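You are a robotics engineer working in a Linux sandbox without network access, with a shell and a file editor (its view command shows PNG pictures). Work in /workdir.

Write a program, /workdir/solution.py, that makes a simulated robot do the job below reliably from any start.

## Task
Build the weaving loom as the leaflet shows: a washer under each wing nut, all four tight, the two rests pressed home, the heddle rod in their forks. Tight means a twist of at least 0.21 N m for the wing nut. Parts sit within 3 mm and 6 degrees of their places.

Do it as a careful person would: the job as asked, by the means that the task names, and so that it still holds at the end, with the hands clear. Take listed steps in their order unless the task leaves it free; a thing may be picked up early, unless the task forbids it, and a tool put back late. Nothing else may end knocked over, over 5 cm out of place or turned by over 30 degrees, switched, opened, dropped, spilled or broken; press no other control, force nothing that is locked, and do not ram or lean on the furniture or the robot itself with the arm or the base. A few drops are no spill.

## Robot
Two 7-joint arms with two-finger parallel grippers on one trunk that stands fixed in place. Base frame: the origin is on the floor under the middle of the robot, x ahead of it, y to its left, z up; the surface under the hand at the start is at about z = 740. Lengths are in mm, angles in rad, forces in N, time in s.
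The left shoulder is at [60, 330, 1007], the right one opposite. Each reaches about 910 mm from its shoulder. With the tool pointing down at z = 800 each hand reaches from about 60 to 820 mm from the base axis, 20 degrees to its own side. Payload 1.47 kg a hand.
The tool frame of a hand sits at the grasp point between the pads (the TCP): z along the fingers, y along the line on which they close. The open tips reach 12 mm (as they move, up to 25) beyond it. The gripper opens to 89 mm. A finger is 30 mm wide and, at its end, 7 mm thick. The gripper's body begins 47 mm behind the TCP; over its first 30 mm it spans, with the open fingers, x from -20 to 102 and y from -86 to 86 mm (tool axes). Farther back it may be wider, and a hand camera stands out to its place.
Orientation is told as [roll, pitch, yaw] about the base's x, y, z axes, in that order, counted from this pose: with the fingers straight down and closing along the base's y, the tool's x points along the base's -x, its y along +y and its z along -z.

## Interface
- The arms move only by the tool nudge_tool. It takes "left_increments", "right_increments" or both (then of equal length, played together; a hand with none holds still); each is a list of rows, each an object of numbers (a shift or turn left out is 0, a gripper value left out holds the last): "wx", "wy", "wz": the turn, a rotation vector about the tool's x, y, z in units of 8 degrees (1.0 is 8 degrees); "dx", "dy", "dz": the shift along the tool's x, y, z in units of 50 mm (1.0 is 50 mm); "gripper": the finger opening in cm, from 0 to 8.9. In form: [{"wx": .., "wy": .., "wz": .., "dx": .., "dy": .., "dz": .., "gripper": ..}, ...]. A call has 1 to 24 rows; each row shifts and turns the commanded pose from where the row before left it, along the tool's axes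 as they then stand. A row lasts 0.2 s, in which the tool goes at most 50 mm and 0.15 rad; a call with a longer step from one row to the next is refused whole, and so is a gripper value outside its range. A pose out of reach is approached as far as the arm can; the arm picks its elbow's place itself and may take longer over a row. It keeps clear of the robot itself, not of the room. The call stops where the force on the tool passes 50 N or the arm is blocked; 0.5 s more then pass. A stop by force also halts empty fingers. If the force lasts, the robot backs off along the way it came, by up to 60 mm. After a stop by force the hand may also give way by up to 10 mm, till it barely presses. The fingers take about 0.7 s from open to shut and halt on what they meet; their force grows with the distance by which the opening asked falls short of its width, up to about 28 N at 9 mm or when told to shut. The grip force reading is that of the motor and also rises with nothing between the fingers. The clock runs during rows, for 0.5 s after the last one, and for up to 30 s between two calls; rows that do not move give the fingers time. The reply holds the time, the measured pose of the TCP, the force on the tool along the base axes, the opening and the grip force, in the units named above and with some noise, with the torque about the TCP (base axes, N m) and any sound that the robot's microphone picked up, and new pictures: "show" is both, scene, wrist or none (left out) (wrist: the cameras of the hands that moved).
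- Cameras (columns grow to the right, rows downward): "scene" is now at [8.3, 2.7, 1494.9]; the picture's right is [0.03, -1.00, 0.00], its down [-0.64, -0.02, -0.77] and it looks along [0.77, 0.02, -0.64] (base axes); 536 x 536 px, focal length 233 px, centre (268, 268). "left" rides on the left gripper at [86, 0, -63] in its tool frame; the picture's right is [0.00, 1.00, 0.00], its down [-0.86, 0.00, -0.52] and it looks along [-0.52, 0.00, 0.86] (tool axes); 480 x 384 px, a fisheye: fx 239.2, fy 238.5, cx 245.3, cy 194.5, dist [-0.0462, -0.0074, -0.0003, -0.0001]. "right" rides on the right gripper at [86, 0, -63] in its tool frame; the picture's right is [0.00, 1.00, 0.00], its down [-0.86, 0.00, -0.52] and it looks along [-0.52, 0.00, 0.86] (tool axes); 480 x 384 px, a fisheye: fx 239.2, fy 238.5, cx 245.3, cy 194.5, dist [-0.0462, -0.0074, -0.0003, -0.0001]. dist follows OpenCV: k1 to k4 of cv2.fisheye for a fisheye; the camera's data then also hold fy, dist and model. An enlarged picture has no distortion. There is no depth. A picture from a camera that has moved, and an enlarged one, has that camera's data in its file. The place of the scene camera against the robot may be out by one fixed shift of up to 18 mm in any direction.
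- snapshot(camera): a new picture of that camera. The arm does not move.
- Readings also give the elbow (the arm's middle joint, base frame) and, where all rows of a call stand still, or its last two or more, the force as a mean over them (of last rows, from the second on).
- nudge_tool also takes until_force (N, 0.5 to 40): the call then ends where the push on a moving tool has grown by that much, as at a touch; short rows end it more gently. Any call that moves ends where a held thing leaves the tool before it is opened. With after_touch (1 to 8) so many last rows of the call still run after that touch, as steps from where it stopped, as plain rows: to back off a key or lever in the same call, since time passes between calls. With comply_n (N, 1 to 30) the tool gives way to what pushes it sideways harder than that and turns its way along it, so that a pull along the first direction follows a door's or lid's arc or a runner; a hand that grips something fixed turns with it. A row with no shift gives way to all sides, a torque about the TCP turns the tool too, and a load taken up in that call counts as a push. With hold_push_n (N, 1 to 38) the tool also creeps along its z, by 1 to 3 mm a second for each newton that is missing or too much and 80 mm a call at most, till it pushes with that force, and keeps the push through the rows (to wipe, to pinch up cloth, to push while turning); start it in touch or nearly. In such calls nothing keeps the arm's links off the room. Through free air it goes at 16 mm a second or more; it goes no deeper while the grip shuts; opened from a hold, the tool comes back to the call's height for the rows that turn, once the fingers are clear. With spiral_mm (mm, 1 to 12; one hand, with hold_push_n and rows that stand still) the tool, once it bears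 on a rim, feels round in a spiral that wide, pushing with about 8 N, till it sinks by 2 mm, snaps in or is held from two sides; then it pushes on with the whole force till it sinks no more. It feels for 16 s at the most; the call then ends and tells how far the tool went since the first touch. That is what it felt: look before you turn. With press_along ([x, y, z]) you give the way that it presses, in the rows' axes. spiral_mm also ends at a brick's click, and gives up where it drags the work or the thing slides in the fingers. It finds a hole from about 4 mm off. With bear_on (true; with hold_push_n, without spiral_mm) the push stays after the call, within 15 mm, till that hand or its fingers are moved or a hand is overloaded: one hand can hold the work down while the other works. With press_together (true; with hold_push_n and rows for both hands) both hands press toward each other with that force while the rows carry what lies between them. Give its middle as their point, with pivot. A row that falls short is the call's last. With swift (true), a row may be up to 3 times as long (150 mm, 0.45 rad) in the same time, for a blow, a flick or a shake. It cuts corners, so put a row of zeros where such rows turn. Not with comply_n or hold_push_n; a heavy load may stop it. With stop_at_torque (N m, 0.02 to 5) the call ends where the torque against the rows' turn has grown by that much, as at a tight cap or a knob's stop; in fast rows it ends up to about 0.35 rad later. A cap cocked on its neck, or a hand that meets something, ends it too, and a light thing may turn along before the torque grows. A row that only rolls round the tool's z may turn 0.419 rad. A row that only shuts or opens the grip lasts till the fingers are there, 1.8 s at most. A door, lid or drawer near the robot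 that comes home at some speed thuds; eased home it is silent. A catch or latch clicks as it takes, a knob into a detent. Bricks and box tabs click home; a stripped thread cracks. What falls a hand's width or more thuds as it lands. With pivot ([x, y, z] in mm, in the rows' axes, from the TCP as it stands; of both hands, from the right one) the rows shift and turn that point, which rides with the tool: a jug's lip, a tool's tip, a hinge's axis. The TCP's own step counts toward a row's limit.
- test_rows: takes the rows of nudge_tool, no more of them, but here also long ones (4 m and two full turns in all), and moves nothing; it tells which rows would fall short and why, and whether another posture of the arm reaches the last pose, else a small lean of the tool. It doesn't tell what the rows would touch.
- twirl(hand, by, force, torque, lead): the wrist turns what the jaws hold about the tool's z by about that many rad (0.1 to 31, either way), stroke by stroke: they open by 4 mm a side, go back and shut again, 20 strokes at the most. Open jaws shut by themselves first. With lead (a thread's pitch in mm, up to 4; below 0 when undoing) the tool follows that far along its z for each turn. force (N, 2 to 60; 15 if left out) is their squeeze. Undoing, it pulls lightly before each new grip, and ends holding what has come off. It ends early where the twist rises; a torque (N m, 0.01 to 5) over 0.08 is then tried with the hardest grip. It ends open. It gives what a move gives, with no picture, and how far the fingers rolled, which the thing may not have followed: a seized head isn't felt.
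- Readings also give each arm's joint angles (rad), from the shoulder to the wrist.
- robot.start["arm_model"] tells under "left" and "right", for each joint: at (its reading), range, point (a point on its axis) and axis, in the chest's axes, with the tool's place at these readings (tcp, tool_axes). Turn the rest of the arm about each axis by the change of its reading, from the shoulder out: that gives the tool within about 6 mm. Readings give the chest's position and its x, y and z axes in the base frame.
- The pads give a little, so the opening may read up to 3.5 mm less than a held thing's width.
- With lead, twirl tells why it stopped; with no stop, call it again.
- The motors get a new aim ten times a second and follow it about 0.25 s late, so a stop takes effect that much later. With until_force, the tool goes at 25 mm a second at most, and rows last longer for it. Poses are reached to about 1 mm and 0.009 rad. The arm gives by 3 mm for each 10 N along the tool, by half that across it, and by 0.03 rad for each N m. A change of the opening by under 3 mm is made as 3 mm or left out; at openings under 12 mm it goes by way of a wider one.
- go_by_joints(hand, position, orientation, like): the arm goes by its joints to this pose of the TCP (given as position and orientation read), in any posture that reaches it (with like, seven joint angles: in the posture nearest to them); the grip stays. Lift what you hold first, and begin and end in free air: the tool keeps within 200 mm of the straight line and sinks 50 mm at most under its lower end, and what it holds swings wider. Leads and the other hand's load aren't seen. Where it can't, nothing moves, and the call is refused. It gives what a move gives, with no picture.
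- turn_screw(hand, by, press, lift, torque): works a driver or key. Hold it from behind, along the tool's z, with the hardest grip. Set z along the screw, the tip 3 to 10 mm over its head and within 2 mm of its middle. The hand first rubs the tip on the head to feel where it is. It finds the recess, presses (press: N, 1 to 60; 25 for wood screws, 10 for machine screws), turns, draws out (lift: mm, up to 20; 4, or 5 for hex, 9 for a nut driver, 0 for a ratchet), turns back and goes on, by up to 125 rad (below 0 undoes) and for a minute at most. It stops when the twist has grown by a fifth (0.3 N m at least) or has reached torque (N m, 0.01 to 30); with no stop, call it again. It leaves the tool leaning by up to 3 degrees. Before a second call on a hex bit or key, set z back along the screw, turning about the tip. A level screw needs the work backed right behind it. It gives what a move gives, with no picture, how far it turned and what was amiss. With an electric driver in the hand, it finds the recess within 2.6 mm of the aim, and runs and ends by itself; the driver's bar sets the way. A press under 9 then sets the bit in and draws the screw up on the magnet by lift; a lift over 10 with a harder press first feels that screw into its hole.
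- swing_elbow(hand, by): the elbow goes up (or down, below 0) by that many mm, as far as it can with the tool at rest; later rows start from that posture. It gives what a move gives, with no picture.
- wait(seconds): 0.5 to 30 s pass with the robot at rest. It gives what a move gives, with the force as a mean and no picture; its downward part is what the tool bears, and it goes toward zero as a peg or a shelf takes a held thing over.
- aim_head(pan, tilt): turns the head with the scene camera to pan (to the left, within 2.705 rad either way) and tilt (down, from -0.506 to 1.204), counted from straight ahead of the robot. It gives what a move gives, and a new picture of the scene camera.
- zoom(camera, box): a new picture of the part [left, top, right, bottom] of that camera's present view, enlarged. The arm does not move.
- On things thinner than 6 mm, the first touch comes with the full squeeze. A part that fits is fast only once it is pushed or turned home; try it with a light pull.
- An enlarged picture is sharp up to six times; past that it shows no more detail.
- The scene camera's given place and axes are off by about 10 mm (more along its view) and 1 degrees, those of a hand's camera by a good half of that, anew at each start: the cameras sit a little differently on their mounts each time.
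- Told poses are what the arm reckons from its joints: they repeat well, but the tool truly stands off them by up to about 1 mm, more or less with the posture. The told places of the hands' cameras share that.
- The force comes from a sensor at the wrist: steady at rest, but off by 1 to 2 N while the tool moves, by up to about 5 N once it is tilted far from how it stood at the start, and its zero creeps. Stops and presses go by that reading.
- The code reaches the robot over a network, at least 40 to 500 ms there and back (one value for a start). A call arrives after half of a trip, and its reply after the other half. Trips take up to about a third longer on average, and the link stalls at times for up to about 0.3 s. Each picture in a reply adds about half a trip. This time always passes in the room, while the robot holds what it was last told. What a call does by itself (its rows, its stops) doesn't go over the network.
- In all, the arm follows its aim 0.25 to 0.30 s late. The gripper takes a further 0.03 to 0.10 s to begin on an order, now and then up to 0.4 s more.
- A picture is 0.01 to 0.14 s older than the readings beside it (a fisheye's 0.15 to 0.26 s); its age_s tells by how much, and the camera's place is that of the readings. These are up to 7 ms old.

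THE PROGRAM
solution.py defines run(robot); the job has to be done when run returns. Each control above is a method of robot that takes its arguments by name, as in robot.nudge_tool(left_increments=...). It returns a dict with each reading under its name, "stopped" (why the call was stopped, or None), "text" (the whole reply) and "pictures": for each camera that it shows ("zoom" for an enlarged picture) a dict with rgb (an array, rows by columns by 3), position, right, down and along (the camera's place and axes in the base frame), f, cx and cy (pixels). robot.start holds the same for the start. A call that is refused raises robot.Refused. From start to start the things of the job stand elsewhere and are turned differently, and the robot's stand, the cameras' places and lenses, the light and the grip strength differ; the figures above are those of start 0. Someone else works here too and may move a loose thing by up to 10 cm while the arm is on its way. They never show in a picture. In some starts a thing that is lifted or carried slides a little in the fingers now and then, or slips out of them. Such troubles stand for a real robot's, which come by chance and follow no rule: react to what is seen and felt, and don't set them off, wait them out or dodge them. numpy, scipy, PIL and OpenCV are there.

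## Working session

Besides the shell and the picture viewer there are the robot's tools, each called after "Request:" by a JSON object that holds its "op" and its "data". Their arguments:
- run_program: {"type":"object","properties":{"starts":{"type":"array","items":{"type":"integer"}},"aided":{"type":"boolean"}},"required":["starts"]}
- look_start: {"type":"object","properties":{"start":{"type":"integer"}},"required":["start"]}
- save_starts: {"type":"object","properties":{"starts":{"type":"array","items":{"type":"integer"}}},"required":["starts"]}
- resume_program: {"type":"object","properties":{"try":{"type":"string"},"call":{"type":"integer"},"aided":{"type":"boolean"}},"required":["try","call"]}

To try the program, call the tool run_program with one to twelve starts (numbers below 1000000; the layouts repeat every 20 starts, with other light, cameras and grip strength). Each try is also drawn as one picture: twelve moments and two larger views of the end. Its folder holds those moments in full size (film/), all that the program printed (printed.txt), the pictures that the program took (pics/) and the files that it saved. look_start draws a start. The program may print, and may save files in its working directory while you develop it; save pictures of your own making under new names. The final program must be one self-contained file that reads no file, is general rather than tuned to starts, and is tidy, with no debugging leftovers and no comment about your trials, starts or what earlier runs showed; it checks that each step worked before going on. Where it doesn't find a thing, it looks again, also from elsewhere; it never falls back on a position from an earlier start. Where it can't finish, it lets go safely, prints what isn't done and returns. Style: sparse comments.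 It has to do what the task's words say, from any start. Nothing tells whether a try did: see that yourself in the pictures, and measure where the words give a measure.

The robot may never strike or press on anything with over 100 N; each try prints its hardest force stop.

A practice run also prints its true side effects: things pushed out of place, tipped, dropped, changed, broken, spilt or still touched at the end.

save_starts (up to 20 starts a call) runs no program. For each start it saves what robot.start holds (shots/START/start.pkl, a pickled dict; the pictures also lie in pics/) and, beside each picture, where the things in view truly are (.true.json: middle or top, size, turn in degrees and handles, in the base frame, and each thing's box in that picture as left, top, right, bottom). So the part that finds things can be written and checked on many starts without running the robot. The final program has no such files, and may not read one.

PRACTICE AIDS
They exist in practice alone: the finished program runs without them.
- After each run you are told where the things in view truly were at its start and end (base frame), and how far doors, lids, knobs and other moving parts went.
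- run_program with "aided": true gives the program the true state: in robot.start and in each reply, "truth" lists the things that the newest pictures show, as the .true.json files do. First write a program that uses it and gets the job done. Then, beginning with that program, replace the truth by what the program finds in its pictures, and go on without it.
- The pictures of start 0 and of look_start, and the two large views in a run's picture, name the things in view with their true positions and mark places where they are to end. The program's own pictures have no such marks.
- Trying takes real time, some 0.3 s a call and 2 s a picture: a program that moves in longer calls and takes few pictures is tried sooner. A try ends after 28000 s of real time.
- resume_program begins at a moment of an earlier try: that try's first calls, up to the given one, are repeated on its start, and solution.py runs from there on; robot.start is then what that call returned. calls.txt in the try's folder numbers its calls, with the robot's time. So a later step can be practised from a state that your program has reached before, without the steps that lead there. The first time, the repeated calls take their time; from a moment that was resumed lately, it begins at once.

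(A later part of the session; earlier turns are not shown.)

```bash
cd /workdir; cat work.py dev.py prog.py
```

```text
from plan import *


def righted(thing):
    """Its pose once it has rocked onto its foot."""
    rim = frame(p=thing.points[thing.points[:, 2].argmin()])
    rock = turn(unit(np.cross(thing.T[:3, 2], UP)) * np.arccos(min(thing.T[2, 2], 1)))
    return rim @ frame(rock) @ inv(rim) @ thing.T


class Worker:
    """Finds, takes and puts down things with either hand."""

    def __init__(self, robot):
        self.robot, self.state = robot, dict(robot.start)
        self.hands = [Hand(robot, self.state, name) for name in ('left', 'right')]
        self.busy = list(self.hands)
        self.bench = self.planner = self.carry = None
        self.surveys = 0

    def park(self, hand):
        hand.travel(frame(pointing(0, 0.1), [380, 520 * hand.side, 980]), self.bench.wall)

    def go(self, hand, goal, **how):
        for other in self.busy:
            if other is not hand:
                self.park(other)
        self.busy = [hand]
        hand.travel(goal, self.bench.wall, **how)

    def prepare(self):
        try:
            self.bench = Bench([View(picture) for picture in self.state['pictures'].values()])
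        except Trouble:
            views = []
            for hand in self.hands:
                hand.travel(frame(pointing(0, 0.2), [480, 280 * hand.side, 1080]))
                views.append(hand.view(self.robot.snapshot(camera=hand.name)['pictures'][hand.name]))
            self.bench = Bench(views)
        self.planner = Planner(self.bench, self.hands)
        for hand in self.hands:
            hand.study_fingers()
        self.busy, views = [], []
        for hand in self.hands:
            middle = apply(self.bench.board, [-70, 330 * hand.side, 0])
            self.go(hand, hand.above(hand.eye_pose(middle, 2.2 * hand.side, 200), 0), opening=89)
            side = [hand.look(middle + [x, 0, 0], 130) for x in (-40, 160)]
            tiles = self.overview(hand, 0)
            board = refine(side + tiles, BOARD, self.bench.board, [20, 20, 0, 0, 0, 3], 25, step=12)[0]
            hand.fix, self.bench.holders.T, _ = hand.fit_mount(hand.fix, 5, [side, tiles], board)
            hand.cast = self.bench.cast(tiles)
            for view in tiles:
                view.T, view.cast = view.told @ hand.fix, hand.cast
            views += tiles
        self.take_stock(views)

    def overview(self, hand, variant):
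        """Enlarged pictures of the hand's half of the table; each variant is taken from another place."""
        x, y, yaw = ((-130, 250, 0), (-180, 150, 0.7), (-150, 330, -0.7))[variant % 3]
        place = apply(self.bench.board, [x, y * hand.side, 310])
        self.go(hand, hand.above(frame(pointing(yaw * hand.side, 0.2), place), 0), opening=89)
        return [hand.look(apply(self.bench.board, [x, y * hand.side, 0]), 125) for x in (-290, -70, 110) for y in (110, 330, 520)]

    def survey(self):
        self.surveys += 1
        self.take_stock([view for hand in self.hands for view in self.overview(hand, self.surveys)])

    def take_stock(self, views):
        bench = self.bench
        bench.things = [t for t in bench.things if t.built]
        for kind in (rail, beam, rod, nut, rest, washer):
            bench.search(views, kind, kind.count - len(bench.all(kind)), bench.board[:2, 3] - [420, 560], (600, 1110))

    def pictures_of(self, hand, thing):
        if thing.kind.radius < 60:
            return [hand.look(thing.points, 9)]
        along = thing.kind.points[:, 0]
        return [hand.look(thing.points[s * along > 20], 8) for s in (1, -1)]

    def inspect(self, hand, thing):
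        """Measures where a loose thing lies from where the hand is."""
        bench, views = self.bench, self.pictures_of(hand, thing)
        if thing.kind in LYING:
            found, sure = bench.best_pose(views, thing.kind, thing.middle, [thing], guesses=[thing.T])
            T, good = found.T, sure > (0.25 if same_turn(found.T[:3, :3], thing.T[:3, :3], 0.15) else 0.4)
        else:
            flat = [0, 0, 0] if thing.kind is washer else [3, 3, 3] if thing.kind is not rod else [0, 0, 3]
            trial = Thing(thing.kind, bench.fit(views, thing, [5, 5, 1.5] + flat, 6 if thing.kind.radius > 60 else 3.5)[0])
            trial.T, met = bench.fit(views, trial, [2, 2, 0.7] + flat, 1.5, skip=[thing], tinted=0.6)
            trial.T = levelled(trial)
            bench.set_down(trial, views[0], 4, [thing])
            T, met = bench.fit(views, trial, [2, 2, 0.7, 0.2, 0.2, flat[2]], 1.5, skip=[thing], tinted=0.6)
            good = met > 0.55
        if not good:
            raise Lost(f'a {thing.kind.name} is not where it was')
        thing.T, thing.studied = T, True

    def study(self, thing):
        """Looks closely, from two sides, at a small thing and those of its kind next to it."""
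        bench, kind = self.bench, thing.kind
        group = [t for t in bench.all(kind, built=False) if not t.studied and np.linalg.norm(t.middle - thing.middle) < 2 * kind.radius]
        points = np.vstack([t.points for t in group])
        stands = [(hand, hand.eye_pose(points.mean(0) + 25 * rz(yaw) @ X, yaw, 160)) for hand in self.hands for yaw in (0.0, -0.7, 0.7)]
        hand, stand = max(stands, key=lambda s: min(s[0].arm.slack(s[1]), 60) + 20 * (s[0] in self.busy) - 20 * abs(s[1][1, 0]))
        self.go(hand, hand.above(stand, 0), opening=89)
        views = [hand.look(points, 0.6 * kind.radius)]
        aside = max((hand.aim @ frame(p=70 * s * Y) for s in (1, -1)), key=hand.arm.slack)
        hand.insist(hand.move(hand.above(aside, 0), pause=2))
        views.append(hand.look(points, 0.6 * kind.radius))
        bench.things = [t for t in bench.things if t not in group]
        found = bench.search(views, kind, len(group), points.min(0)[:2] - 15, np.ptp(points, axis=0)[:2] + 30)
        for t in found:
            guesses = [old.T for old in (t, *group) if np.linalg.norm(old.middle - t.middle) < kind.radius]
            better, sure = bench.best_pose(views, kind, t.middle, [t], guesses=guesses)
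            t.T, t.studied = better.T, sure > 0.25
        if sum(t.studied for t in found) < len(group):
            raise Lost(f'a {kind.name} is not where it was')

    def regard(self, hand):
        """Measures how the load sits in the hand."""
        thing, views = hand.load, self.pictures_of(hand, hand.load)
        thing.T = views[0].tool @ hand.grasp
        T, met = self.bench.held_pose(views, thing, hand.opening < 5)
        if met < 0.55:
            raise Lost(f'the {thing.kind.name} is not to be seen in the hand')
        thing.T, hand.grasp = T, inv(views[0].tool) @ T

    def lower(self, hand, goal, beyond=0.0, force=3.5):
        """Goes down to the pose, slowly at last, and stops at a touch; tells how far above the pose it ends."""
        end = shifted(hand.aim, goal[:3, 3] - hand.pose[:3, 3])
        slow = lifted(end, min(4, hand.aim[2, 3] - end[2, 3]))
        hand.follow(hand.way(hand.aim, slow, 10) + hand.way(slow, lifted(end, -beyond), 1), until_force=force)
        return hand.pose[2, 3] - goal[2, 3]

    def ease_in(self, hand, goal, short, force):
        """Lowers the load to the pose, feeling around where it bears on a rim; tells whether it ends less than so short."""
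        axes, centre = heading(hand.aim[:3, 0]), apply(goal, hand.grasp[:3, 3])
        ways = [np.r_[s * axes[:, k], 0, 0, 0] for k in (0, 1) for s in (1, -1, 0)]
        ways += [np.r_[0, 0, 0, 0, 0, 2 * s] for s in (1, -1, 0) if hand.load.kind is rest]
        for width in (0, 1.5, 2.5):
            if width:
                pressed = frame(p=-centre) @ lifted(hand.aim, -1.0)
                poses = [nudged(frame(p=centre), width * way) @ pressed for way in ways]
                hand.move(*(T for T in poses for _ in range(2)), until_force=15)
            if self.lower(hand, goal, 0.5, force) < short:
                return True
        return False

    def caught(self, hand):
        """Lifts the load a little; where the frame comes up with it, sets it down again and tells so."""
        start = hand.pose
        hand.move(lifted(hand.aim, 8), step=2, pause=6)
        if hand.felt[0] > hand.in_air[0] - 0.6:
            return False
        self.lower(hand, start, 1.0)
        return True

    def line_up(self, hand, goal, height, within=0.35, **how):
        """Goes to that height straight above the pose, exactly; with a load it stops at a touch."""
        over = lifted(goal, height)
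        hand.insist(hand.move(over, pause=1, **(dict(step=10, until_force=6) if hand.load else how)))
        hand.settle(over, within, hand.load.kind.radius if hand.load else 30)

    def rise(self, hand, height):
        goal = hand.above(hand.aim, height)
        for _ in range(2):
            first = lifted(hand.aim, min(10, height))
            stopped = hand.follow(hand.way(hand.aim, first, 4) + hand.way(first, goal, 20), pause=2)
            if not stopped:
                break
        hand.insist(stopped)

    def approach(self, carry):
        """Looks at the thing from above its grip; gives the same carry for where it truly lies, if there is one."""
        hand, thing = carry.hand, carry.thing
        self.go(hand, hand.above(carry.tool, 70 if thing.kind.radius > 60 else 42), opening=carry.opening)
        self.inspect(hand, thing)
        exact = self.planner.carries(thing, thing.T, either_way(carry.goal), [carry.grip], [hand], carry.cost + 3)
        if exact and angle_of(exact.tool[:3, :3].T @ carry.tool[:3, :3]) < 0.4 and np.linalg.norm((exact.tool - carry.tool)[:3, 3]) < 60:
            return exact
        self.planner.failed.append((hand, carry.tool))
        return None

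    def clasp(self, carry):
        """Goes down around the thing and grips it; tells whether that worked."""
        hand, grip = carry.hand, carry.grip
        self.line_up(hand, carry.tool, 35, openings={0: carry.opening})
        tips = apply(carry.tool, grip.lows)
        grounded = (tips[:, 2] - self.bench.ground(tips, 1.5)).min() < 0.8
        for other in self.bench.near(carry.thing.middle, carry.thing.kind.radius + 5):
            other.studied &= other.gap(carry.thing.points).min() > 4
        if self.lower(hand, carry.tool, 2.0 * grounded) < 2.5:
            if not hand.grip(max(grip.width - 9, 0)) and max(grip.width - 4, 1.5) < hand.opening < grip.width + 2:
                self.carry = carry
                hand.load, hand.grasp = carry.thing, inv(hand.pose) @ carry.tool @ carry.grasp
                hand.grasp[1, 3] = carry.grasp[1, 3]
                return True
            hand.grip(carry.opening)
        self.planner.failed.append((hand, carry.tool))
        self.rise(hand, 45)
        return False

    def let_go(self, hand, opening, height=50):
        hand.load = None
        hand.grip(opening)
        self.rise(hand, height)

    def put(self, carry, within=0.8):
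        """Sets the load down at the carry's goal and sees how it lies."""
        hand, thing = carry.hand, carry.thing
        planned = carry.goal @ inv(carry.grasp)
        self.go(hand, hand.above(planned, 35))
        self.regard(hand)
        tool = carry.goal @ inv(hand.grasp)
        if thing.kind in LYING:
            held, within = planned @ hand.grasp, 3
            tool = shifted(planned, (self.planner.laid(thing.kind, held[:3, :3], apply(carry.goal, thing.kind.middle)) - held)[:3, 3])
        self.line_up(hand, tool, 10, within)
        beyond = 0.7 if thing.kind is nut else 2.0
        if self.lower(hand, tool, beyond) > 6 and self.lower(hand, tool, beyond, 7) > (9 if thing.kind in LYING else 6):
            raise Trouble(f'something is in the way of the {thing.kind.name}')
        self.let_go(hand, carry.release)
        if thing.kind is nut and thing.T[2, 2] > 0.6:
            thing.T = righted(thing)
        try:
            self.inspect(hand, thing)
        except Lost:
            if thing.kind not in LYING:
                raise
            thing.studied = False

    def put_back(self, hand):
        """Sets the load down where it was taken, or failing that where it is."""
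        try:
            if hand.load.kind in LYING and any(t.built for t in self.bench.near(hand.load.middle, 30)) and self.caught(hand):
                self.let_go(hand, self.carry.opening)
            elif hand.pose[2, 3] > self.carry.tool[2, 3] + 3:
                self.go(hand, hand.above(self.carry.tool, 45))
                hand.insist(hand.move(lifted(self.carry.tool, 30)))
        except Trouble as trouble:
            print(trouble)
        if hand.load:
            P = hand.load.points
            self.lower(hand, lifted(hand.pose, -(P[:, 2] - self.bench.ground(P)).min()), 2.0)
            self.let_go(hand, self.carry.opening)

    def put_aside(self, thing):
        self.put(self.fetch(thing.kind, self.planner.resting_goals(thing), suits=lambda t: t is thing))

    def make_room(self, things):
        """Pushes one of the things, none of which can be gripped, into the open, or moves what hems them in."""
        stroke = self.planner.push(things)
        for kind in () if stroke and stroke[0] < -2.5 else LYING:
            near = self.loose(kind, lambda t: t not in things and min(t.gap(thing.middle)[0] for thing in things) < 90)
            carry = self.planner.cheapest(near, self.planner.resting_goals, GRIPS[kind])
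            if carry:
                return self.put_aside(carry.thing)
        if stroke is None:
            raise Trouble(f'there is no way to take a {things[0].kind.name}')
        self.push(*stroke[1:])

    def push(self, thing, hand, start, end):
        self.go(hand, hand.above(start, 45), opening=0)
        self.line_up(hand, start, 40, 0.6)
        self.planner.failed.append((hand, start))
        if self.lower(hand, start) < 2:
            hand.shift((end - start)[:3, 3], step=4, until_force=10)
            thing.T = shifted(thing.T, 0.8 * (hand.pose - start)[:3, 3] * [1, 1, 0])
            hand.shift(0.1 * (start - end)[:3, 3])
        self.rise(hand, 45)
        for other in self.bench.near(thing.middle, 50):
            other.studied = False

    def loose(self, kind, suits=lambda thing: True):
        """The loose things of a kind; those that may lie in any way have been looked at closely."""
        while kind in LYING and any(not t.studied for t in self.bench.all(kind, built=False)):
            self.study(next(t for t in self.bench.all(kind, built=False) if not t.studied))
        return [t for t in self.bench.all(kind, built=False) if suits(t)]

    def fetch(self, kind, goals, grips=None, suits=lambda thing: True):
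        """Ends with a thing of the kind in a hand, in a grip that suits one of the (cost, pose) goals."""
        for _ in range(10):
            things = self.loose(kind, suits)
            if not things:
                raise Lost(f'a {kind.name} is missing')
            carry, final = self.planner.first_carry(things, goals, grips or GRIPS[kind])
            if carry is None:
                self.make_room(things)
                continue
            carry = self.approach(carry)
            if carry and self.clasp(carry):
                self.rise(carry.hand, 45)
                self.regard(carry.hand)
                if final:
                    return carry
                self.put(carry)
        raise Trouble(f'a {kind.name} could not be taken')
import pickle, os, time, traceback, functools, sys, io
np.set_printoptions(precision=2, suppress=True, linewidth=200)
_LOG = open('dev.log', 'w')
_PKL = open('log.pkl', 'wb')
class D: limit = 2500; verbose = False; met = fitmet = best = 0; truth = []; job = None; calls = 0; views = 0; depth = 0; t0 = time.time()
def now(): return D.job.state['time_s'] if D.job else 0
def say(*a):
    print(f'{now():6.1f} #{D.calls}' + ' ' * D.depth, *a, file=_LOG, flush=True)
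import re as _re
START = int(_re.search(r'start(\d+)', os.getcwd()).group(1)) if _re.search(r'start(\d+)', os.getcwd()) else -1
def six(T):
    return np.r_[T[:3,3], Rot.from_matrix(T[:3,:3]).as_rotvec()*100]
def pose_text(T):
    return f'{T[:3,3].round(1)} yaw {np.degrees(np.arctan2(T[1,0],T[0,0])):.1f} tilt {np.degrees(np.arccos(np.clip(T[2,2],-1,1))):.1f}'
def brief(a):
    if isinstance(a, Thing): return f'<{a.kind.name} {pose_text(a.T)}>'
    if isinstance(a, (Hand, Kind)): return a.name
    if isinstance(a, Carry):
        e = a.goal @ inv(a.grasp); lean = lambda T: np.degrees(np.arcsin(T[2,0])).round()
        return f'<{a.thing.middle.round()} {a.hand.name} c{a.cost:.1f} w{a.grip.width:.0f}+{a.opening-a.grip.width:.0f} p{lean(a.tool):.0f}/r{np.degrees(np.arcsin(a.tool[2,1])):.0f}->p{lean(e):.0f} {a.goal[:3,3].round()}>'
    if isinstance(a, np.ndarray): return str(a[:3,3].round(1)) if a.shape == (4,4) else str(a.round(2).tolist()) if a.size < 10 else '..'
    if isinstance(a, tuple): return '(' + ' '.join(map(brief, a)) + ')'
    if isinstance(a, (list, View, dict)): return '..'
    if isinstance(a, float): return f'{a:.2f}'
    return str(a) if not hasattr(a, '__dict__') else ''
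def rep(h, tag=''):
    say(tag, h.pose[:3,3], 'aim', (h.aim-h.pose)[:3,3].round(1), 'w', h.opening, 'F', h.reading('wrist_force'), 'M', h.reading('ft_torque')[2], 'J7', h.joints[6])
def trace(cls, name, after=None, quiet=False):
    f = getattr(cls, name)
    @functools.wraps(f)
    def g(self, *a, **k):
        if not quiet: say(name, *map(brief, a)); D.depth += 1
        t = time.process_time()
        try: r = f(self, *a, **k)
        finally: D.depth -= not quiet
        if after: after(self, r, *a, **k)
        elif quiet: say(name, *map(brief, a), '->', brief(r), f'{time.process_time()-t:.1f}s')
        return r
    setattr(cls, name, g)
def world():
    return [(t.kind.name, t.T.copy(), t.built and (t.slot, t.offset, t.fast)) for t in D.job.bench.things] if D.job and D.job.bench else []
def _zoomed(h, v, *a):
    v.id = D.views; D.views += 1
    pickle.dump(dict(tag='view', id=v.id, hand=h.name, jpg=cv2.imencode('.png', v.rgb)[1], T=v.T, told=v.told, f=v.f, c=v.c, k=v.k, cast=v.cast, tool=v.tool, opening=h.opening, time=now(), world=world()), _PKL); _PKL.flush()
def keep_world(tag):
    pickle.dump(dict(tag='world', why=tag, id=D.views, world=world(), fix={h.name:(h.fix,h.cast,h.mount) for h in D.job.hands}), _PKL); _PKL.flush()
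trace(Hand, 'zoom', _zoomed, True)
def _called(h, r, control, **k):
    extra = [l for l in h.state['text'].split('\n') if not _re.match(r'(time_s|left_|right_|chest|head pan|\w+ joints allow|stopped in)', l) and l.strip() and not _re.search(r'stops so far|^hardest', l)]
    if r or extra: say('  !', control, r, '|', ' '.join(extra)[:260], 'q', h.joints.round(1).tolist() if 'lean' in str(r) or 'block' in str(r) else '')
    if 'hold_push_n' in k or 'stop_at_torque' in k or D.verbose: rep(h, '   ' + ' '.join(f'{a}={b}' for a, b in k.items() if 'incr' not in a))
trace(Hand, 'call', _called, True)
trace(Loom, 'caught', lambda s, r, h: say('caught', r, h.felt, h.in_air), True)
trace(Loom, 'tighten', lambda s, r, h: say('tighten', r, h.felt, h.in_air), True)
trace(Loom, 'grip_anew', lambda s, r, h, *a: None, True)
for n in ('slide_rail','loosen_nuts','survey','study','clasp','put','put_aside','put_back','push','make_room','find_frame'):
    if hasattr(Loom, n): trace(Loom, n)
trace(Planner, 'first_carry', None, True)
trace(Loom, 'audit', lambda s, r: say('audit', [brief(t) for t in r], 'built', len(s.built()), (apply(inv(s.site), s.stud_tops()) - CORNERS)[2:, :2].round(1).tolist() if s.mounted(rail, 0) and s.mounted(rail, 1) else ''), True)
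trace(Loom, 'lower', lambda s, r, h, g, *a, **k: say('lower', f'{r:.2f}', 'miss', (h.pose-g)[:2,3], 'F', h.reading('wrist_force'), 'w', h.opening), True)
trace(Hand, 'grip', lambda h, r, o: say('grip', round(o,1), h.opening) if h.opening > o + 1.5 or o < 9 and h.opening < 5 else None, True)
def _fit(b, r, views, thing, *a, **k): D.met = r[1]; D.best = max(D.best, r[1])
trace(Bench, 'fit', _fit, True)
def _best(b, r, *a, **k): D.met = r[1]
trace(Bench, 'best_pose', _best, True); trace(Bench, 'held_pose', _best, True)
def wrap_measure(name):
    f = getattr(Loom, name)
    def g(self, hand, *a):
        thing = a[0] if a else hand.load
        before = thing.T.copy() if a else hand.grasp.copy(); v = D.views
        try: return f(self, hand, *a)
        finally:
            new = thing.T if a else hand.grasp
            say(name, f'v{v}', hand.name[0], brief(thing) if a else f'w {hand.opening} ' + pose_text(new), 'd', six(inv(before) @ new).round(1), f'met {D.met:.2f}'); keep_world(name)
    setattr(Loom, name, g)
wrap_measure('inspect'); wrap_measure('regard')
def _studied(s, r, thing):
    keep_world('study'); say('  ', f'v{D.views-2}', f'met {D.met:.2f}', *[brief(t) for t in s.bench.all(thing.kind) if np.linalg.norm(t.middle - thing.middle) < 2 * thing.kind.radius])
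trace(Loom, 'study', _studied, True)
def _refit(self, views, point, *a):
    before = self.site
    try: return _refit0(self, views, point, *a)
    finally: say('refit', f'v{D.views-len(views)}', (apply(self.site @ inv(before), point) - point).round(1), f'{np.degrees(yaw_of(self.site @ inv(before))):.1f} met {D.fitmet:.2f}'); keep_world('refit')
_refit0 = Loom.refit; Loom.refit = _refit
def print(*a, **k):
    say('PRINT', *a, [h.opening for h in D.job.hands]) if 'file' not in k else __builtins__['print'](*a, **k) if isinstance(__builtins__, dict) else __builtins__.print(*a, **k)
def _stock(s, r, views):
    keep_world('stock'); say('stock', 'board', six(s.bench.board), *[six(h.fix) for h in s.hands])
    for t in s.bench.things[1:]:
        if t.kind is not washer or len(s.bench.all(washer)) < 4: say('   ', brief(t), t.built)
trace(Loom, 'take_stock', _stock, True)
def _gauged(s, r, views, kind, slot):
    if r is None and not s.mounted(kind, slot) and D.best < 0.35: return
    say('gauge', f'v{views[0].id}', kind.name, slot, f'met {D.best:.2f}', None if r is None else (r - s.place(kind, slot))[:3, 3].round(1)); keep_world('gauge')
_gauge0 = Loom.gauge
def _gauge(s, *a):
    D.best = 0; r = _gauge0(s, *a); _gauged(s, r, *a); return r
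Loom.gauge = _gauge
def _step(name):
    f = getattr(Loom, name)
    def g(s, *a):
        if D.depth_step == 0: say('STEP', name, *map(brief, a))
        D.depth_step += 1
        try: r = f(s, *a)
        finally: D.depth_step -= 1
        if D.depth_step == 0:
            save(D.calls)
            if name in ('start_nut', 'screw_on', 'press_rest', 'put_rest', 'put_rod') and D.truth: truth(s.busy[0], 'nut|rail|beam|rest|rod', 300)
        return r
    setattr(Loom, name, g)
D.depth_step = 0
for n in ('begin','lay_rail','check','square','lay_beam','put_washer','start_nut','screw_on','put_rest','press_rest','put_rod'): _step(n)
_fitf = fit
def fit(*a, **k):
    r = _fitf(*a, **k); D.fitmet = r[1]; return r
class Counting:
    def __init__(self, robot): self.__dict__['robot'] = robot
    def __getattr__(self, n):
        a = getattr(self.robot, n)
        if n in ('start', 'Refused'): return a
        def g(**k):
            D.calls += 1
            if now() > D.limit: raise RuntimeError('dev time limit')
            r = a(**k)
            if r.get('truth'): D.truth = r['truth']
            return r
        return g
def truth(h, word, within=150):
    ts = D.truth if isinstance(D.truth, list) else D.truth.get('things', [])
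    say('   TRUTH', *[f"{t['name'].split()[-1]} {t['centre']} y{t['yaw']} t{t['tilt']};" for t in ts if _re.search(word, t['name']) and np.linalg.norm(h.pose[:2, 3] - t['centre'][:2]) < (25 if 'nut' in t['name'] else within)])
def save(tag):
    j = D.job; path = os.path.abspath(f'state_{tag}.pkl')
    pickle.dump(dict(calls=D.calls, things=[(t.kind.name, t.T, t.built, t.studied, t.slot, t.offset, t.fast) for t in j.bench.things],
        hands=[dict(mount=h.mount, fix=h.fix, cast=h.cast, aim=h.aim, grasp=h.grasp, load=j.bench.things.index(h.load) if h.load else None, lens=h.lens.__dict__) for h in j.hands],
        busy=[h.name for h in j.busy], state={k: v for k, v in j.state.items() if k != 'pictures'}, extra={k: v for k, v in j.__dict__.items() if k not in ('robot','state','hands','busy','bench','planner','carry') and not callable(v)}), open(path, 'wb'))
def restore(robot, path):
    d = pickle.load(open(path, 'rb')); j = Loom.__new__(Loom); j.__dict__.update(d['extra']); j.robot = robot; j.carry = None
    j.state = d['state']; j.state.update({k: v for k, v in robot.start.items() if k != 'pictures'})
    kinds = {k.name: k for k in (rail, beam, rod, washer, nut, rest, holders)}
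    j.bench = Bench.__new__(Bench); j.bench.things = []
    for k, T, b, s, slot, offset, fast in d['things']:
        t = Thing(kinds[k], T, b); t.offset, t.fast = offset, fast; t.studied = s; t.slot = slot; j.bench.things.append(t)
    j.bench.holders = j.bench.things[0]; j.hands = []
    for name, hd in zip(('left', 'right'), d['hands']):
        h = Hand.__new__(Hand); h.robot, h.state, h.name, h.side = robot, j.state, name, 1 if name == 'left' else -1
        h.arm = Arm(j.state['arm_model'][name], j.state['chest position']); h.__dict__.update(hd); h.rested = False; h.in_air, h.snaps = h.felt, 0; h.lens = View.__new__(View); h.lens.__dict__.update(hd['lens'])
        h.load = None if hd['load'] is None else j.bench.things[hd['load']]; j.hands.append(h)
    j.busy = [h for h in j.hands if h.name in d['busy']]; j.planner = Planner(j.bench, j.hands); D.calls = d['calls']; D.job = j
    return j
def run(robot):
    try: main(Counting(robot))
    except Exception: say(traceback.format_exc()); sys.stdout.write('CRASH ' + traceback.format_exc().strip().split(chr(10))[-1][:150])
    say('END real', round(time.time() - D.t0), 'cpu', round(time.process_time()))

def main(robot):
    j = D.job = Loom(robot)
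    j.build()
    j.free_hands()
    for h in j.busy: j.park(h)
    sys.stdout.write('left: ' + ', '.join(w for w, *_ in j.undone())[:200])
```

```bash
cd /workdir; sed -n 1,290p job.py
```

```text
from work import *

BEAM_TOP = RAIL_H + BEAM_H
CORNERS = np.array([(s * HOLE_X, t * STUD_X, STUD_TOP) for s in (1, -1) for t in (1, -1)])
PLACES = [(kind, slot) for kind in (rail, beam, washer, nut, rest, rod) for slot in range(kind.count)]
AROUND_NUT, PINCH_Z = 42, 10.5 + tip_depth(2.5)
SEATED, TIGHT, TWIST_PER_RAD = 0.12, 0.35, 0.5


def any_way(place):
    return [(0.0, frame(rz(a), place)) for a in np.arange(12) * np.pi / 6]


def upright(thing):
    return thing.T[2, 2] > 0.98


class Frame(Worker):
    """Keeps track of what is built. The site has the rails along its y; slots count from far to near and from left to right."""

    site = checked = None

    def mounted(self, kind, slot):
        return next((t for t in self.bench.all(kind, built=True) if t.slot == slot), None)

    def built(self):
        return [t for t in self.bench.things[1:] if t.built]

    def tight_nuts(self):
        return [t for t in self.bench.all(nut) if t.fast]

    @property
    def stage(self):
        return len(self.built()), len(self.tight_nuts())

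    def mount(self, thing, slot):
        thing.built, thing.slot = True, slot
        thing.offset = inv(self.place(thing.kind, slot)) @ thing.T

    def stud_tops(self):
        return np.array([top for side in (0, 1) for top in
                         sorted(apply(self.mounted(rail, side).T, [(s * STUD_X, 0, STUD_TOP) for s in (1, -1)]), key=lambda p: -p[1])])

    def place(self, kind, slot):
        """Where a part belongs, as the rails lie now."""
        if kind is rail:
            return self.site @ frame(p=(HOLE_X, -HOLE_X)[slot] * X) @ QUARTER
        if kind is rest:
            return self.mounted(rail, slot).T @ frame(p=RAIL_H * UP)
        tops = self.stud_tops()
        if kind in (washer, nut):
            return frame(p=tops[slot] + (BEAM_TOP + WASHER_H * (kind is nut) - STUD_TOP) * UP)
        a, b = tops[[slot, slot + 2]] if kind is beam else (tops[:2].mean(0), tops[2:].mean(0))
        return frame(heading(a - b), (a + b) / 2 + (RAIL_H + 28 * (kind is rod) - STUD_TOP) * UP)

    def follow_rails(self, poses):
        """Puts the rails at these poses, and the site and all that is built on them to suit."""
        for side, T in enumerate(poses):
            self.mounted(rail, side).T = T
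        tops = self.stud_tops()
        self.site = frame(heading(tops[0] - tops[1]), np.r_[tops[:2, :2].mean(0), BOARD_Z]) @ inv(QUARTER) @ frame(p=-HOLE_X * X)
        for t in self.built():
            t.T = t.T if t.kind is rail else self.place(t.kind, t.slot) @ t.offset

    def refit(self, views, point, reach=4.0, around=45):
        """Moves the rails to suit these views of what lies around the point, the last view most closely."""
        rails = [self.mounted(rail, side).T for side in (0, 1)]
        rails = [frame(rz(yaw_of(T)), np.r_[T[:2, 3], BOARD_Z]) for T in rails]
        centre, axes = frame(p=point), self.site[:3, :3]
        shares = [(T[:3, 3] - point) @ axes[:, 0] / (2 * HOLE_X) for T in rails]
        near = self.bench.near(point, around + 45)
        parts = [t for t in near if t in self.built() and t.kind is not nut and t.gap(point)[0] < around]
        sights = [[v.behind([t for t in near if t is not own]) for v in views] for own in parts]
        askew = [(v.tool - views[-1].tool)[:3, 1] for v in views]

        def move(x):
            whole = nudged(centre, np.r_[x[:3], 0, 0, x[3]]) @ inv(centre)
            self.follow_rails([whole @ nudged(T, share * np.r_[axes[:, :2] @ x[4:6], 0, 0, x[6]]) for T, share in zip(rails, shares)])

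        def place(x):
            move(x)
            play = {beam: np.r_[x[8:10], 0], washer: np.r_[x[10:12], 0]}
            return [(v, t.kind.shape, shifted(t.T, play.get(t.kind, 0) + x[7] * by))
                    for t, sight in zip(parts, sights) for v, by in zip(sight, askew)]

        loose = 0.4 if len(self.bench.all(beam, built=True)) == 2 else reach
        best, most = np.zeros(12), 0.45
        for wide, tinted in ((reach, 0.6), (reach, 0), (3 * reach, 0.6)):
            x, met = fit(place, [wide, wide, 1.2, 0.4 * wide, loose, wide, loose, 0.7, 0.6, 0.6, 0.3, 0.3], wide, rounds=8, tinted=tinted)
            best, most = (x, met) if met > most + 0.05 else (best, most)
            if most > 0.7:
                break
        move(best)
        if not best.any():
            raise Lost('the frame is not where it was')

    def gauge(self, views, kind, slot):
        """The pose of a part at that place in these views, or None if they show none."""
        known, home = self.mounted(kind, slot), self.place(kind, slot)
        if kind is nut:
            starts, spread, reach = [lifted(home, 2) @ frame(rz(a)) for a in np.arange(6) * np.pi / 6], [0.3, 0.3, 3, 0, 0, 20], 3
        elif kind is rest:
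            starts, spread, reach = [lifted(home, h) for h in (0, 4, 8)], [0.5, 0.5, 3, 1, 1, 1], 2
        else:
            starts, spread, reach = [known.T if kind is rail else home], [0.7, 0.7, 0.5, 0, 0, 0.3], 1.5
        T, met = max((self.bench.fit(views, Thing(kind, T), spread, reach, [known], rounds=8, tinted=0) for T in starts), key=lambda f: f[1])
        if kind is nut:
            met = np.sqrt(met * np.mean([agreement(view, Thing(nut, T), []) for view in views]))
        return T if met > 0.35 else None

    def covered(self, thing):
        return any(t.middle[2] > thing.middle[2] + 1 and t.gap(thing.points).min() < 2 for t in self.built())

    def audit(self):
        """Looks straight down on the rails: measures them and sees what is on them; gives the parts that are gone."""
        tops = self.stud_tops()
        spots = [tops[0], tops[:2].mean(0), tops[1], tops[3], tops[2:].mean(0), tops[2]]
        spots = spots if len(self.built()) >= PLACES.index((rest, 0)) else [spots[k] for k in (0, 2, 3, 5)]
        stands = {hand: [hand.eye_pose(spot, (0, 0.5, -0.5)[self.surveys % 3], 135) for spot in spots] for hand in self.hands}
        hand = max(self.hands, key=lambda h: min(h.arm.slack(T) for T in stands[h]))
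        self.go(hand, hand.above(stands[hand][0], 0), opening=89)
        views = []
        for spot, stand in zip(spots, stands[hand]):
            hand.insist(hand.move(hand.above(stand, 0), pause=2))
            views.append(hand.look(spot - 20 * UP, 42))
        self.refit(views, self.site[:3, 3], 4, 200)
        gone = [t for t in self.built() if not t.fast and not self.covered(t) and self.gauge(views, t.kind, t.slot) is None]
        self.bench.things = [t for t in self.bench.things if t not in gone]
        for kind, slot in PLACES[2:]:
            if not self.mounted(kind, slot) and all(self.mounted(*place) for place in PLACES[:PLACES.index((kind, 0))]):
                T = self.gauge(views, kind, slot)
                if T is not None:
                    self.bench.things.append(Thing(kind, T))
                    self.mount(self.bench.things[-1], slot)
        self.checked = self.stage
        return gone

    def check(self):
        for thing in self.audit():
            raise Lost(f'a {thing.kind.name} is not in its place')

    def find_frame(self, views):
        """Finds the rails under the beams anew, wherever the frame was pushed."""
        kept, self.bench.things = self.bench.things, self.bench.things[:1]
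        found = self.bench.search(views, rail, 2, self.site[:2, 3] - 270, (540, 540))
        self.bench.things = kept
        if len(found) < 2:
            raise Lost('the frame is not in sight')
        found.sort(key=lambda t: -t.middle @ self.site[:3, 0])
        self.follow_rails([nearer_way(t.T, self.mounted(rail, side).T) for side, t in enumerate(found)])
        self.refit(views, self.site[:3, 3], 5, 200)

    def take_stock(self, views):
        self.checked = None
        self.bench.things = [t for t in self.bench.things if t.built]
        if self.bench.all(beam):
            try:
                self.refit(views, self.site[:3, 3], 5, 200)
            except Lost:
                self.find_frame(views)
        else:
            for thing in self.built():
                thing.T, met = self.bench.fit(views, thing, [4, 4, 0.3, 0.1, 0.1, 2], 4)
                thing.built = met > 0.5
        if len(self.bench.all(rail, built=True)) == 2:
            self.audit()
        super().take_stock(views)


class Loom(Frame):
    """The steps of the job."""

    def begin(self):
        def cost(site):
            x, y = (site[:3, 3] - self.bench.board[:3, 3])[:2]
            blocking = sum(self.in_the_way(t, site) for t in self.bench.things[1:])
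            return 0.4 * max(20 - self.slack_at(apply(site, CORNERS)), 0) + blocking + abs(x + 55) / 50 + abs(y - 30) / 200

        self.prepare()
        sites = (self.bench.board @ frame(p=[x, y, 0]) for x in (-68, -62, -55) for y in range(-20, 150, 10))
        self.site = self.first_site = min(sites, key=cost)
        self.slides = Counter()

    def slack_at(self, tops):
        tools = frames(pointing(0), tops + 35 * UP)
        return np.max([hand.arm.slack(tools) for hand in self.hands], 0).min()

    def in_the_way(self, thing, site):
        return (not thing.built and thing.kind is not rail
                and (np.abs(apply(inv(site), thing.points)[:, :2]) < [HOLE_X + 24, 146]).all(1).any())

    def lay_rail(self):
        """Lays a rail, or first clears one thing out of its way."""
        for kind in {t.kind for t in self.bench.things if self.in_the_way(t, self.site)}:
            self.loose(kind)
        blocking = [t for t in self.bench.things if self.in_the_way(t, self.site)]
        slots = [side for side in (0, 1) if not self.mounted(rail, side)]
        if blocking:
            return self.put_aside(blocking[0])
        if len(self.loose(rail)) < len(slots):
            raise Lost('a rail is missing')
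        options = []
        for thing, side in product(self.loose(rail), slots):
            place = Thing(rail, self.place(rail, side))
            if all(place.gap(t.points).min() > 5 for t in self.bench.all(rail) if t is not thing):
                carry = self.planner.carries(thing, thing.T, either_way(place.T), GRIPS[rail])
                options.append((carry.cost if carry else 99, thing, side))
        if not options:
            return self.put_aside(min(self.loose(rail), key=lambda t: t.middle[0]))
        _, thing, side = min(options, key=lambda o: o[0])
        self.put(self.fetch(rail, either_way(self.place(rail, side)), suits=lambda t: t is thing), 0.35)
        self.mount(thing, side)
        self.site = nearer_way(thing.T, self.place(rail, side)) @ inv(self.place(rail, side)) @ self.site
        self.checked = None

    def askew(self):
        """Whether the near rail lies off its place beside the far one."""
        count, tight = self.stage
        if len(self.bench.all(beam, built=True)) == 2:
            share = abs(self.shear()) / (2.2 if tight < 4 else 2.8)
        else:
            share = max(abs(self.shear()) / 3.5, np.abs((apply(inv(self.site), self.stud_tops()) - CORNERS)[2:, 0]).max() / 1.5)
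        return share > 1 + self.slides[count] / 8

    def out_of_reach(self):
        count, tight = self.stage
        return len(self.bench.all(beam, built=True)) == 2 and tight < 4 and self.slack_at(self.stud_tops()) < 3 - self.slides[count]

    def shear(self):
        """How far the near rail has to move along its length."""
        return (self.place(rail, 1) - self.mounted(rail, 1).T)[:3, 3] @ self.site[:3, 1]

    def square(self):
        """Where tight nuts hold the frame askew they are undone, and the rail is slid a little too far for their next pull."""
        beyond = 0.0
        if self.tight_nuts() and not self.out_of_reach():
            beyond = np.clip(0.3 * self.shear(), -1.2, 1.2)
            self.loosen_nuts()
            self.check()
        self.slide_rail(beyond)

    def slide_rail(self, beyond):
        """Slides the near rail until the frame is square, or with the whole frame until that is within reach."""
        far, thing = (self.mounted(rail, side) for side in (0, 1))
        framed = len(self.bench.all(beam, built=True)) == 2
        change = nearer_way(self.place(rail, 1), thing.T) @ inv(thing.T)
        if self.out_of_reach():
            change = self.first_site @ inv(self.site)
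        elif framed:
            change = frame(p=(self.shear() + beyond) * self.site[:3, 1])
        self.checked = None
        self.slides[self.stage[0]] += 1
        carry = self.planner.carries(thing, thing.T, [(0, thing.T)], GRIPS[rail])
        carry = carry and self.approach(carry)
        if carry and self.clasp(carry):
            hand, start = carry.hand, thing.T
            self.regard(hand)
            tool = change @ carry.tool @ carry.grasp @ inv(hand.grasp)
            tool = frame(rz(yaw_of(tool @ inv(hand.pose))) @ hand.pose[:3, :3], np.r_[tool[:2, 3], hand.pose[2, 3]])
            hand.insist(hand.move(tool, step=1 + np.linalg.norm(tool - hand.pose) / 20, pause=1))
            hand.settle(tool, 0.3, STUD_X)
            self.let_go(hand, carry.release)
            if framed:
                moved = thing.T @ inv(start)
                across = self.site[:3, 0] * ((thing.T - start)[:3, 3] @ self.site[:3, 0])
                drawn = moved @ far.T if self.tight_nuts() else frame(moved[:3, :3] @ far.T[:3, :3], far.T[:3, 3] + across)
                self.follow_rails([drawn, thing.T])

    def sight_stud(self, hand, corner, last):
        """Measures a stud from two sides, turning the wrist in between and at last to that angle, and then the load."""
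        top, views = self.stud_tops()[corner], []
        for angle in (last - 1.45 * np.sign(last), last):
            hand.insist(hand.follow(hand.wound(angle), pause=2))
            views.append(hand.look(top - 10 * UP, 24))
        self.refit(views, top)
        self.regard(hand)
        return views

    def set_in(self, thing, slot):
        """Looks whether a part that was let go is in its place, and counts it as built if so."""
        hand, thing.T = self.busy[0], nearer_way(self.place(thing.kind, slot), thing.T)
        self.mount(thing, slot)
        if self.gauge(self.pictures_of(hand, thing), thing.kind, slot) is None:
            thing.built = False
            raise Lost(f'a {thing.kind.name} is not in its place')

    def lay_beam(self, end):
        carry = self.fetch(beam, either_way(self.place(beam, end)))
        hand, entry = carry.hand, STUD_TOP - RAIL_H
```

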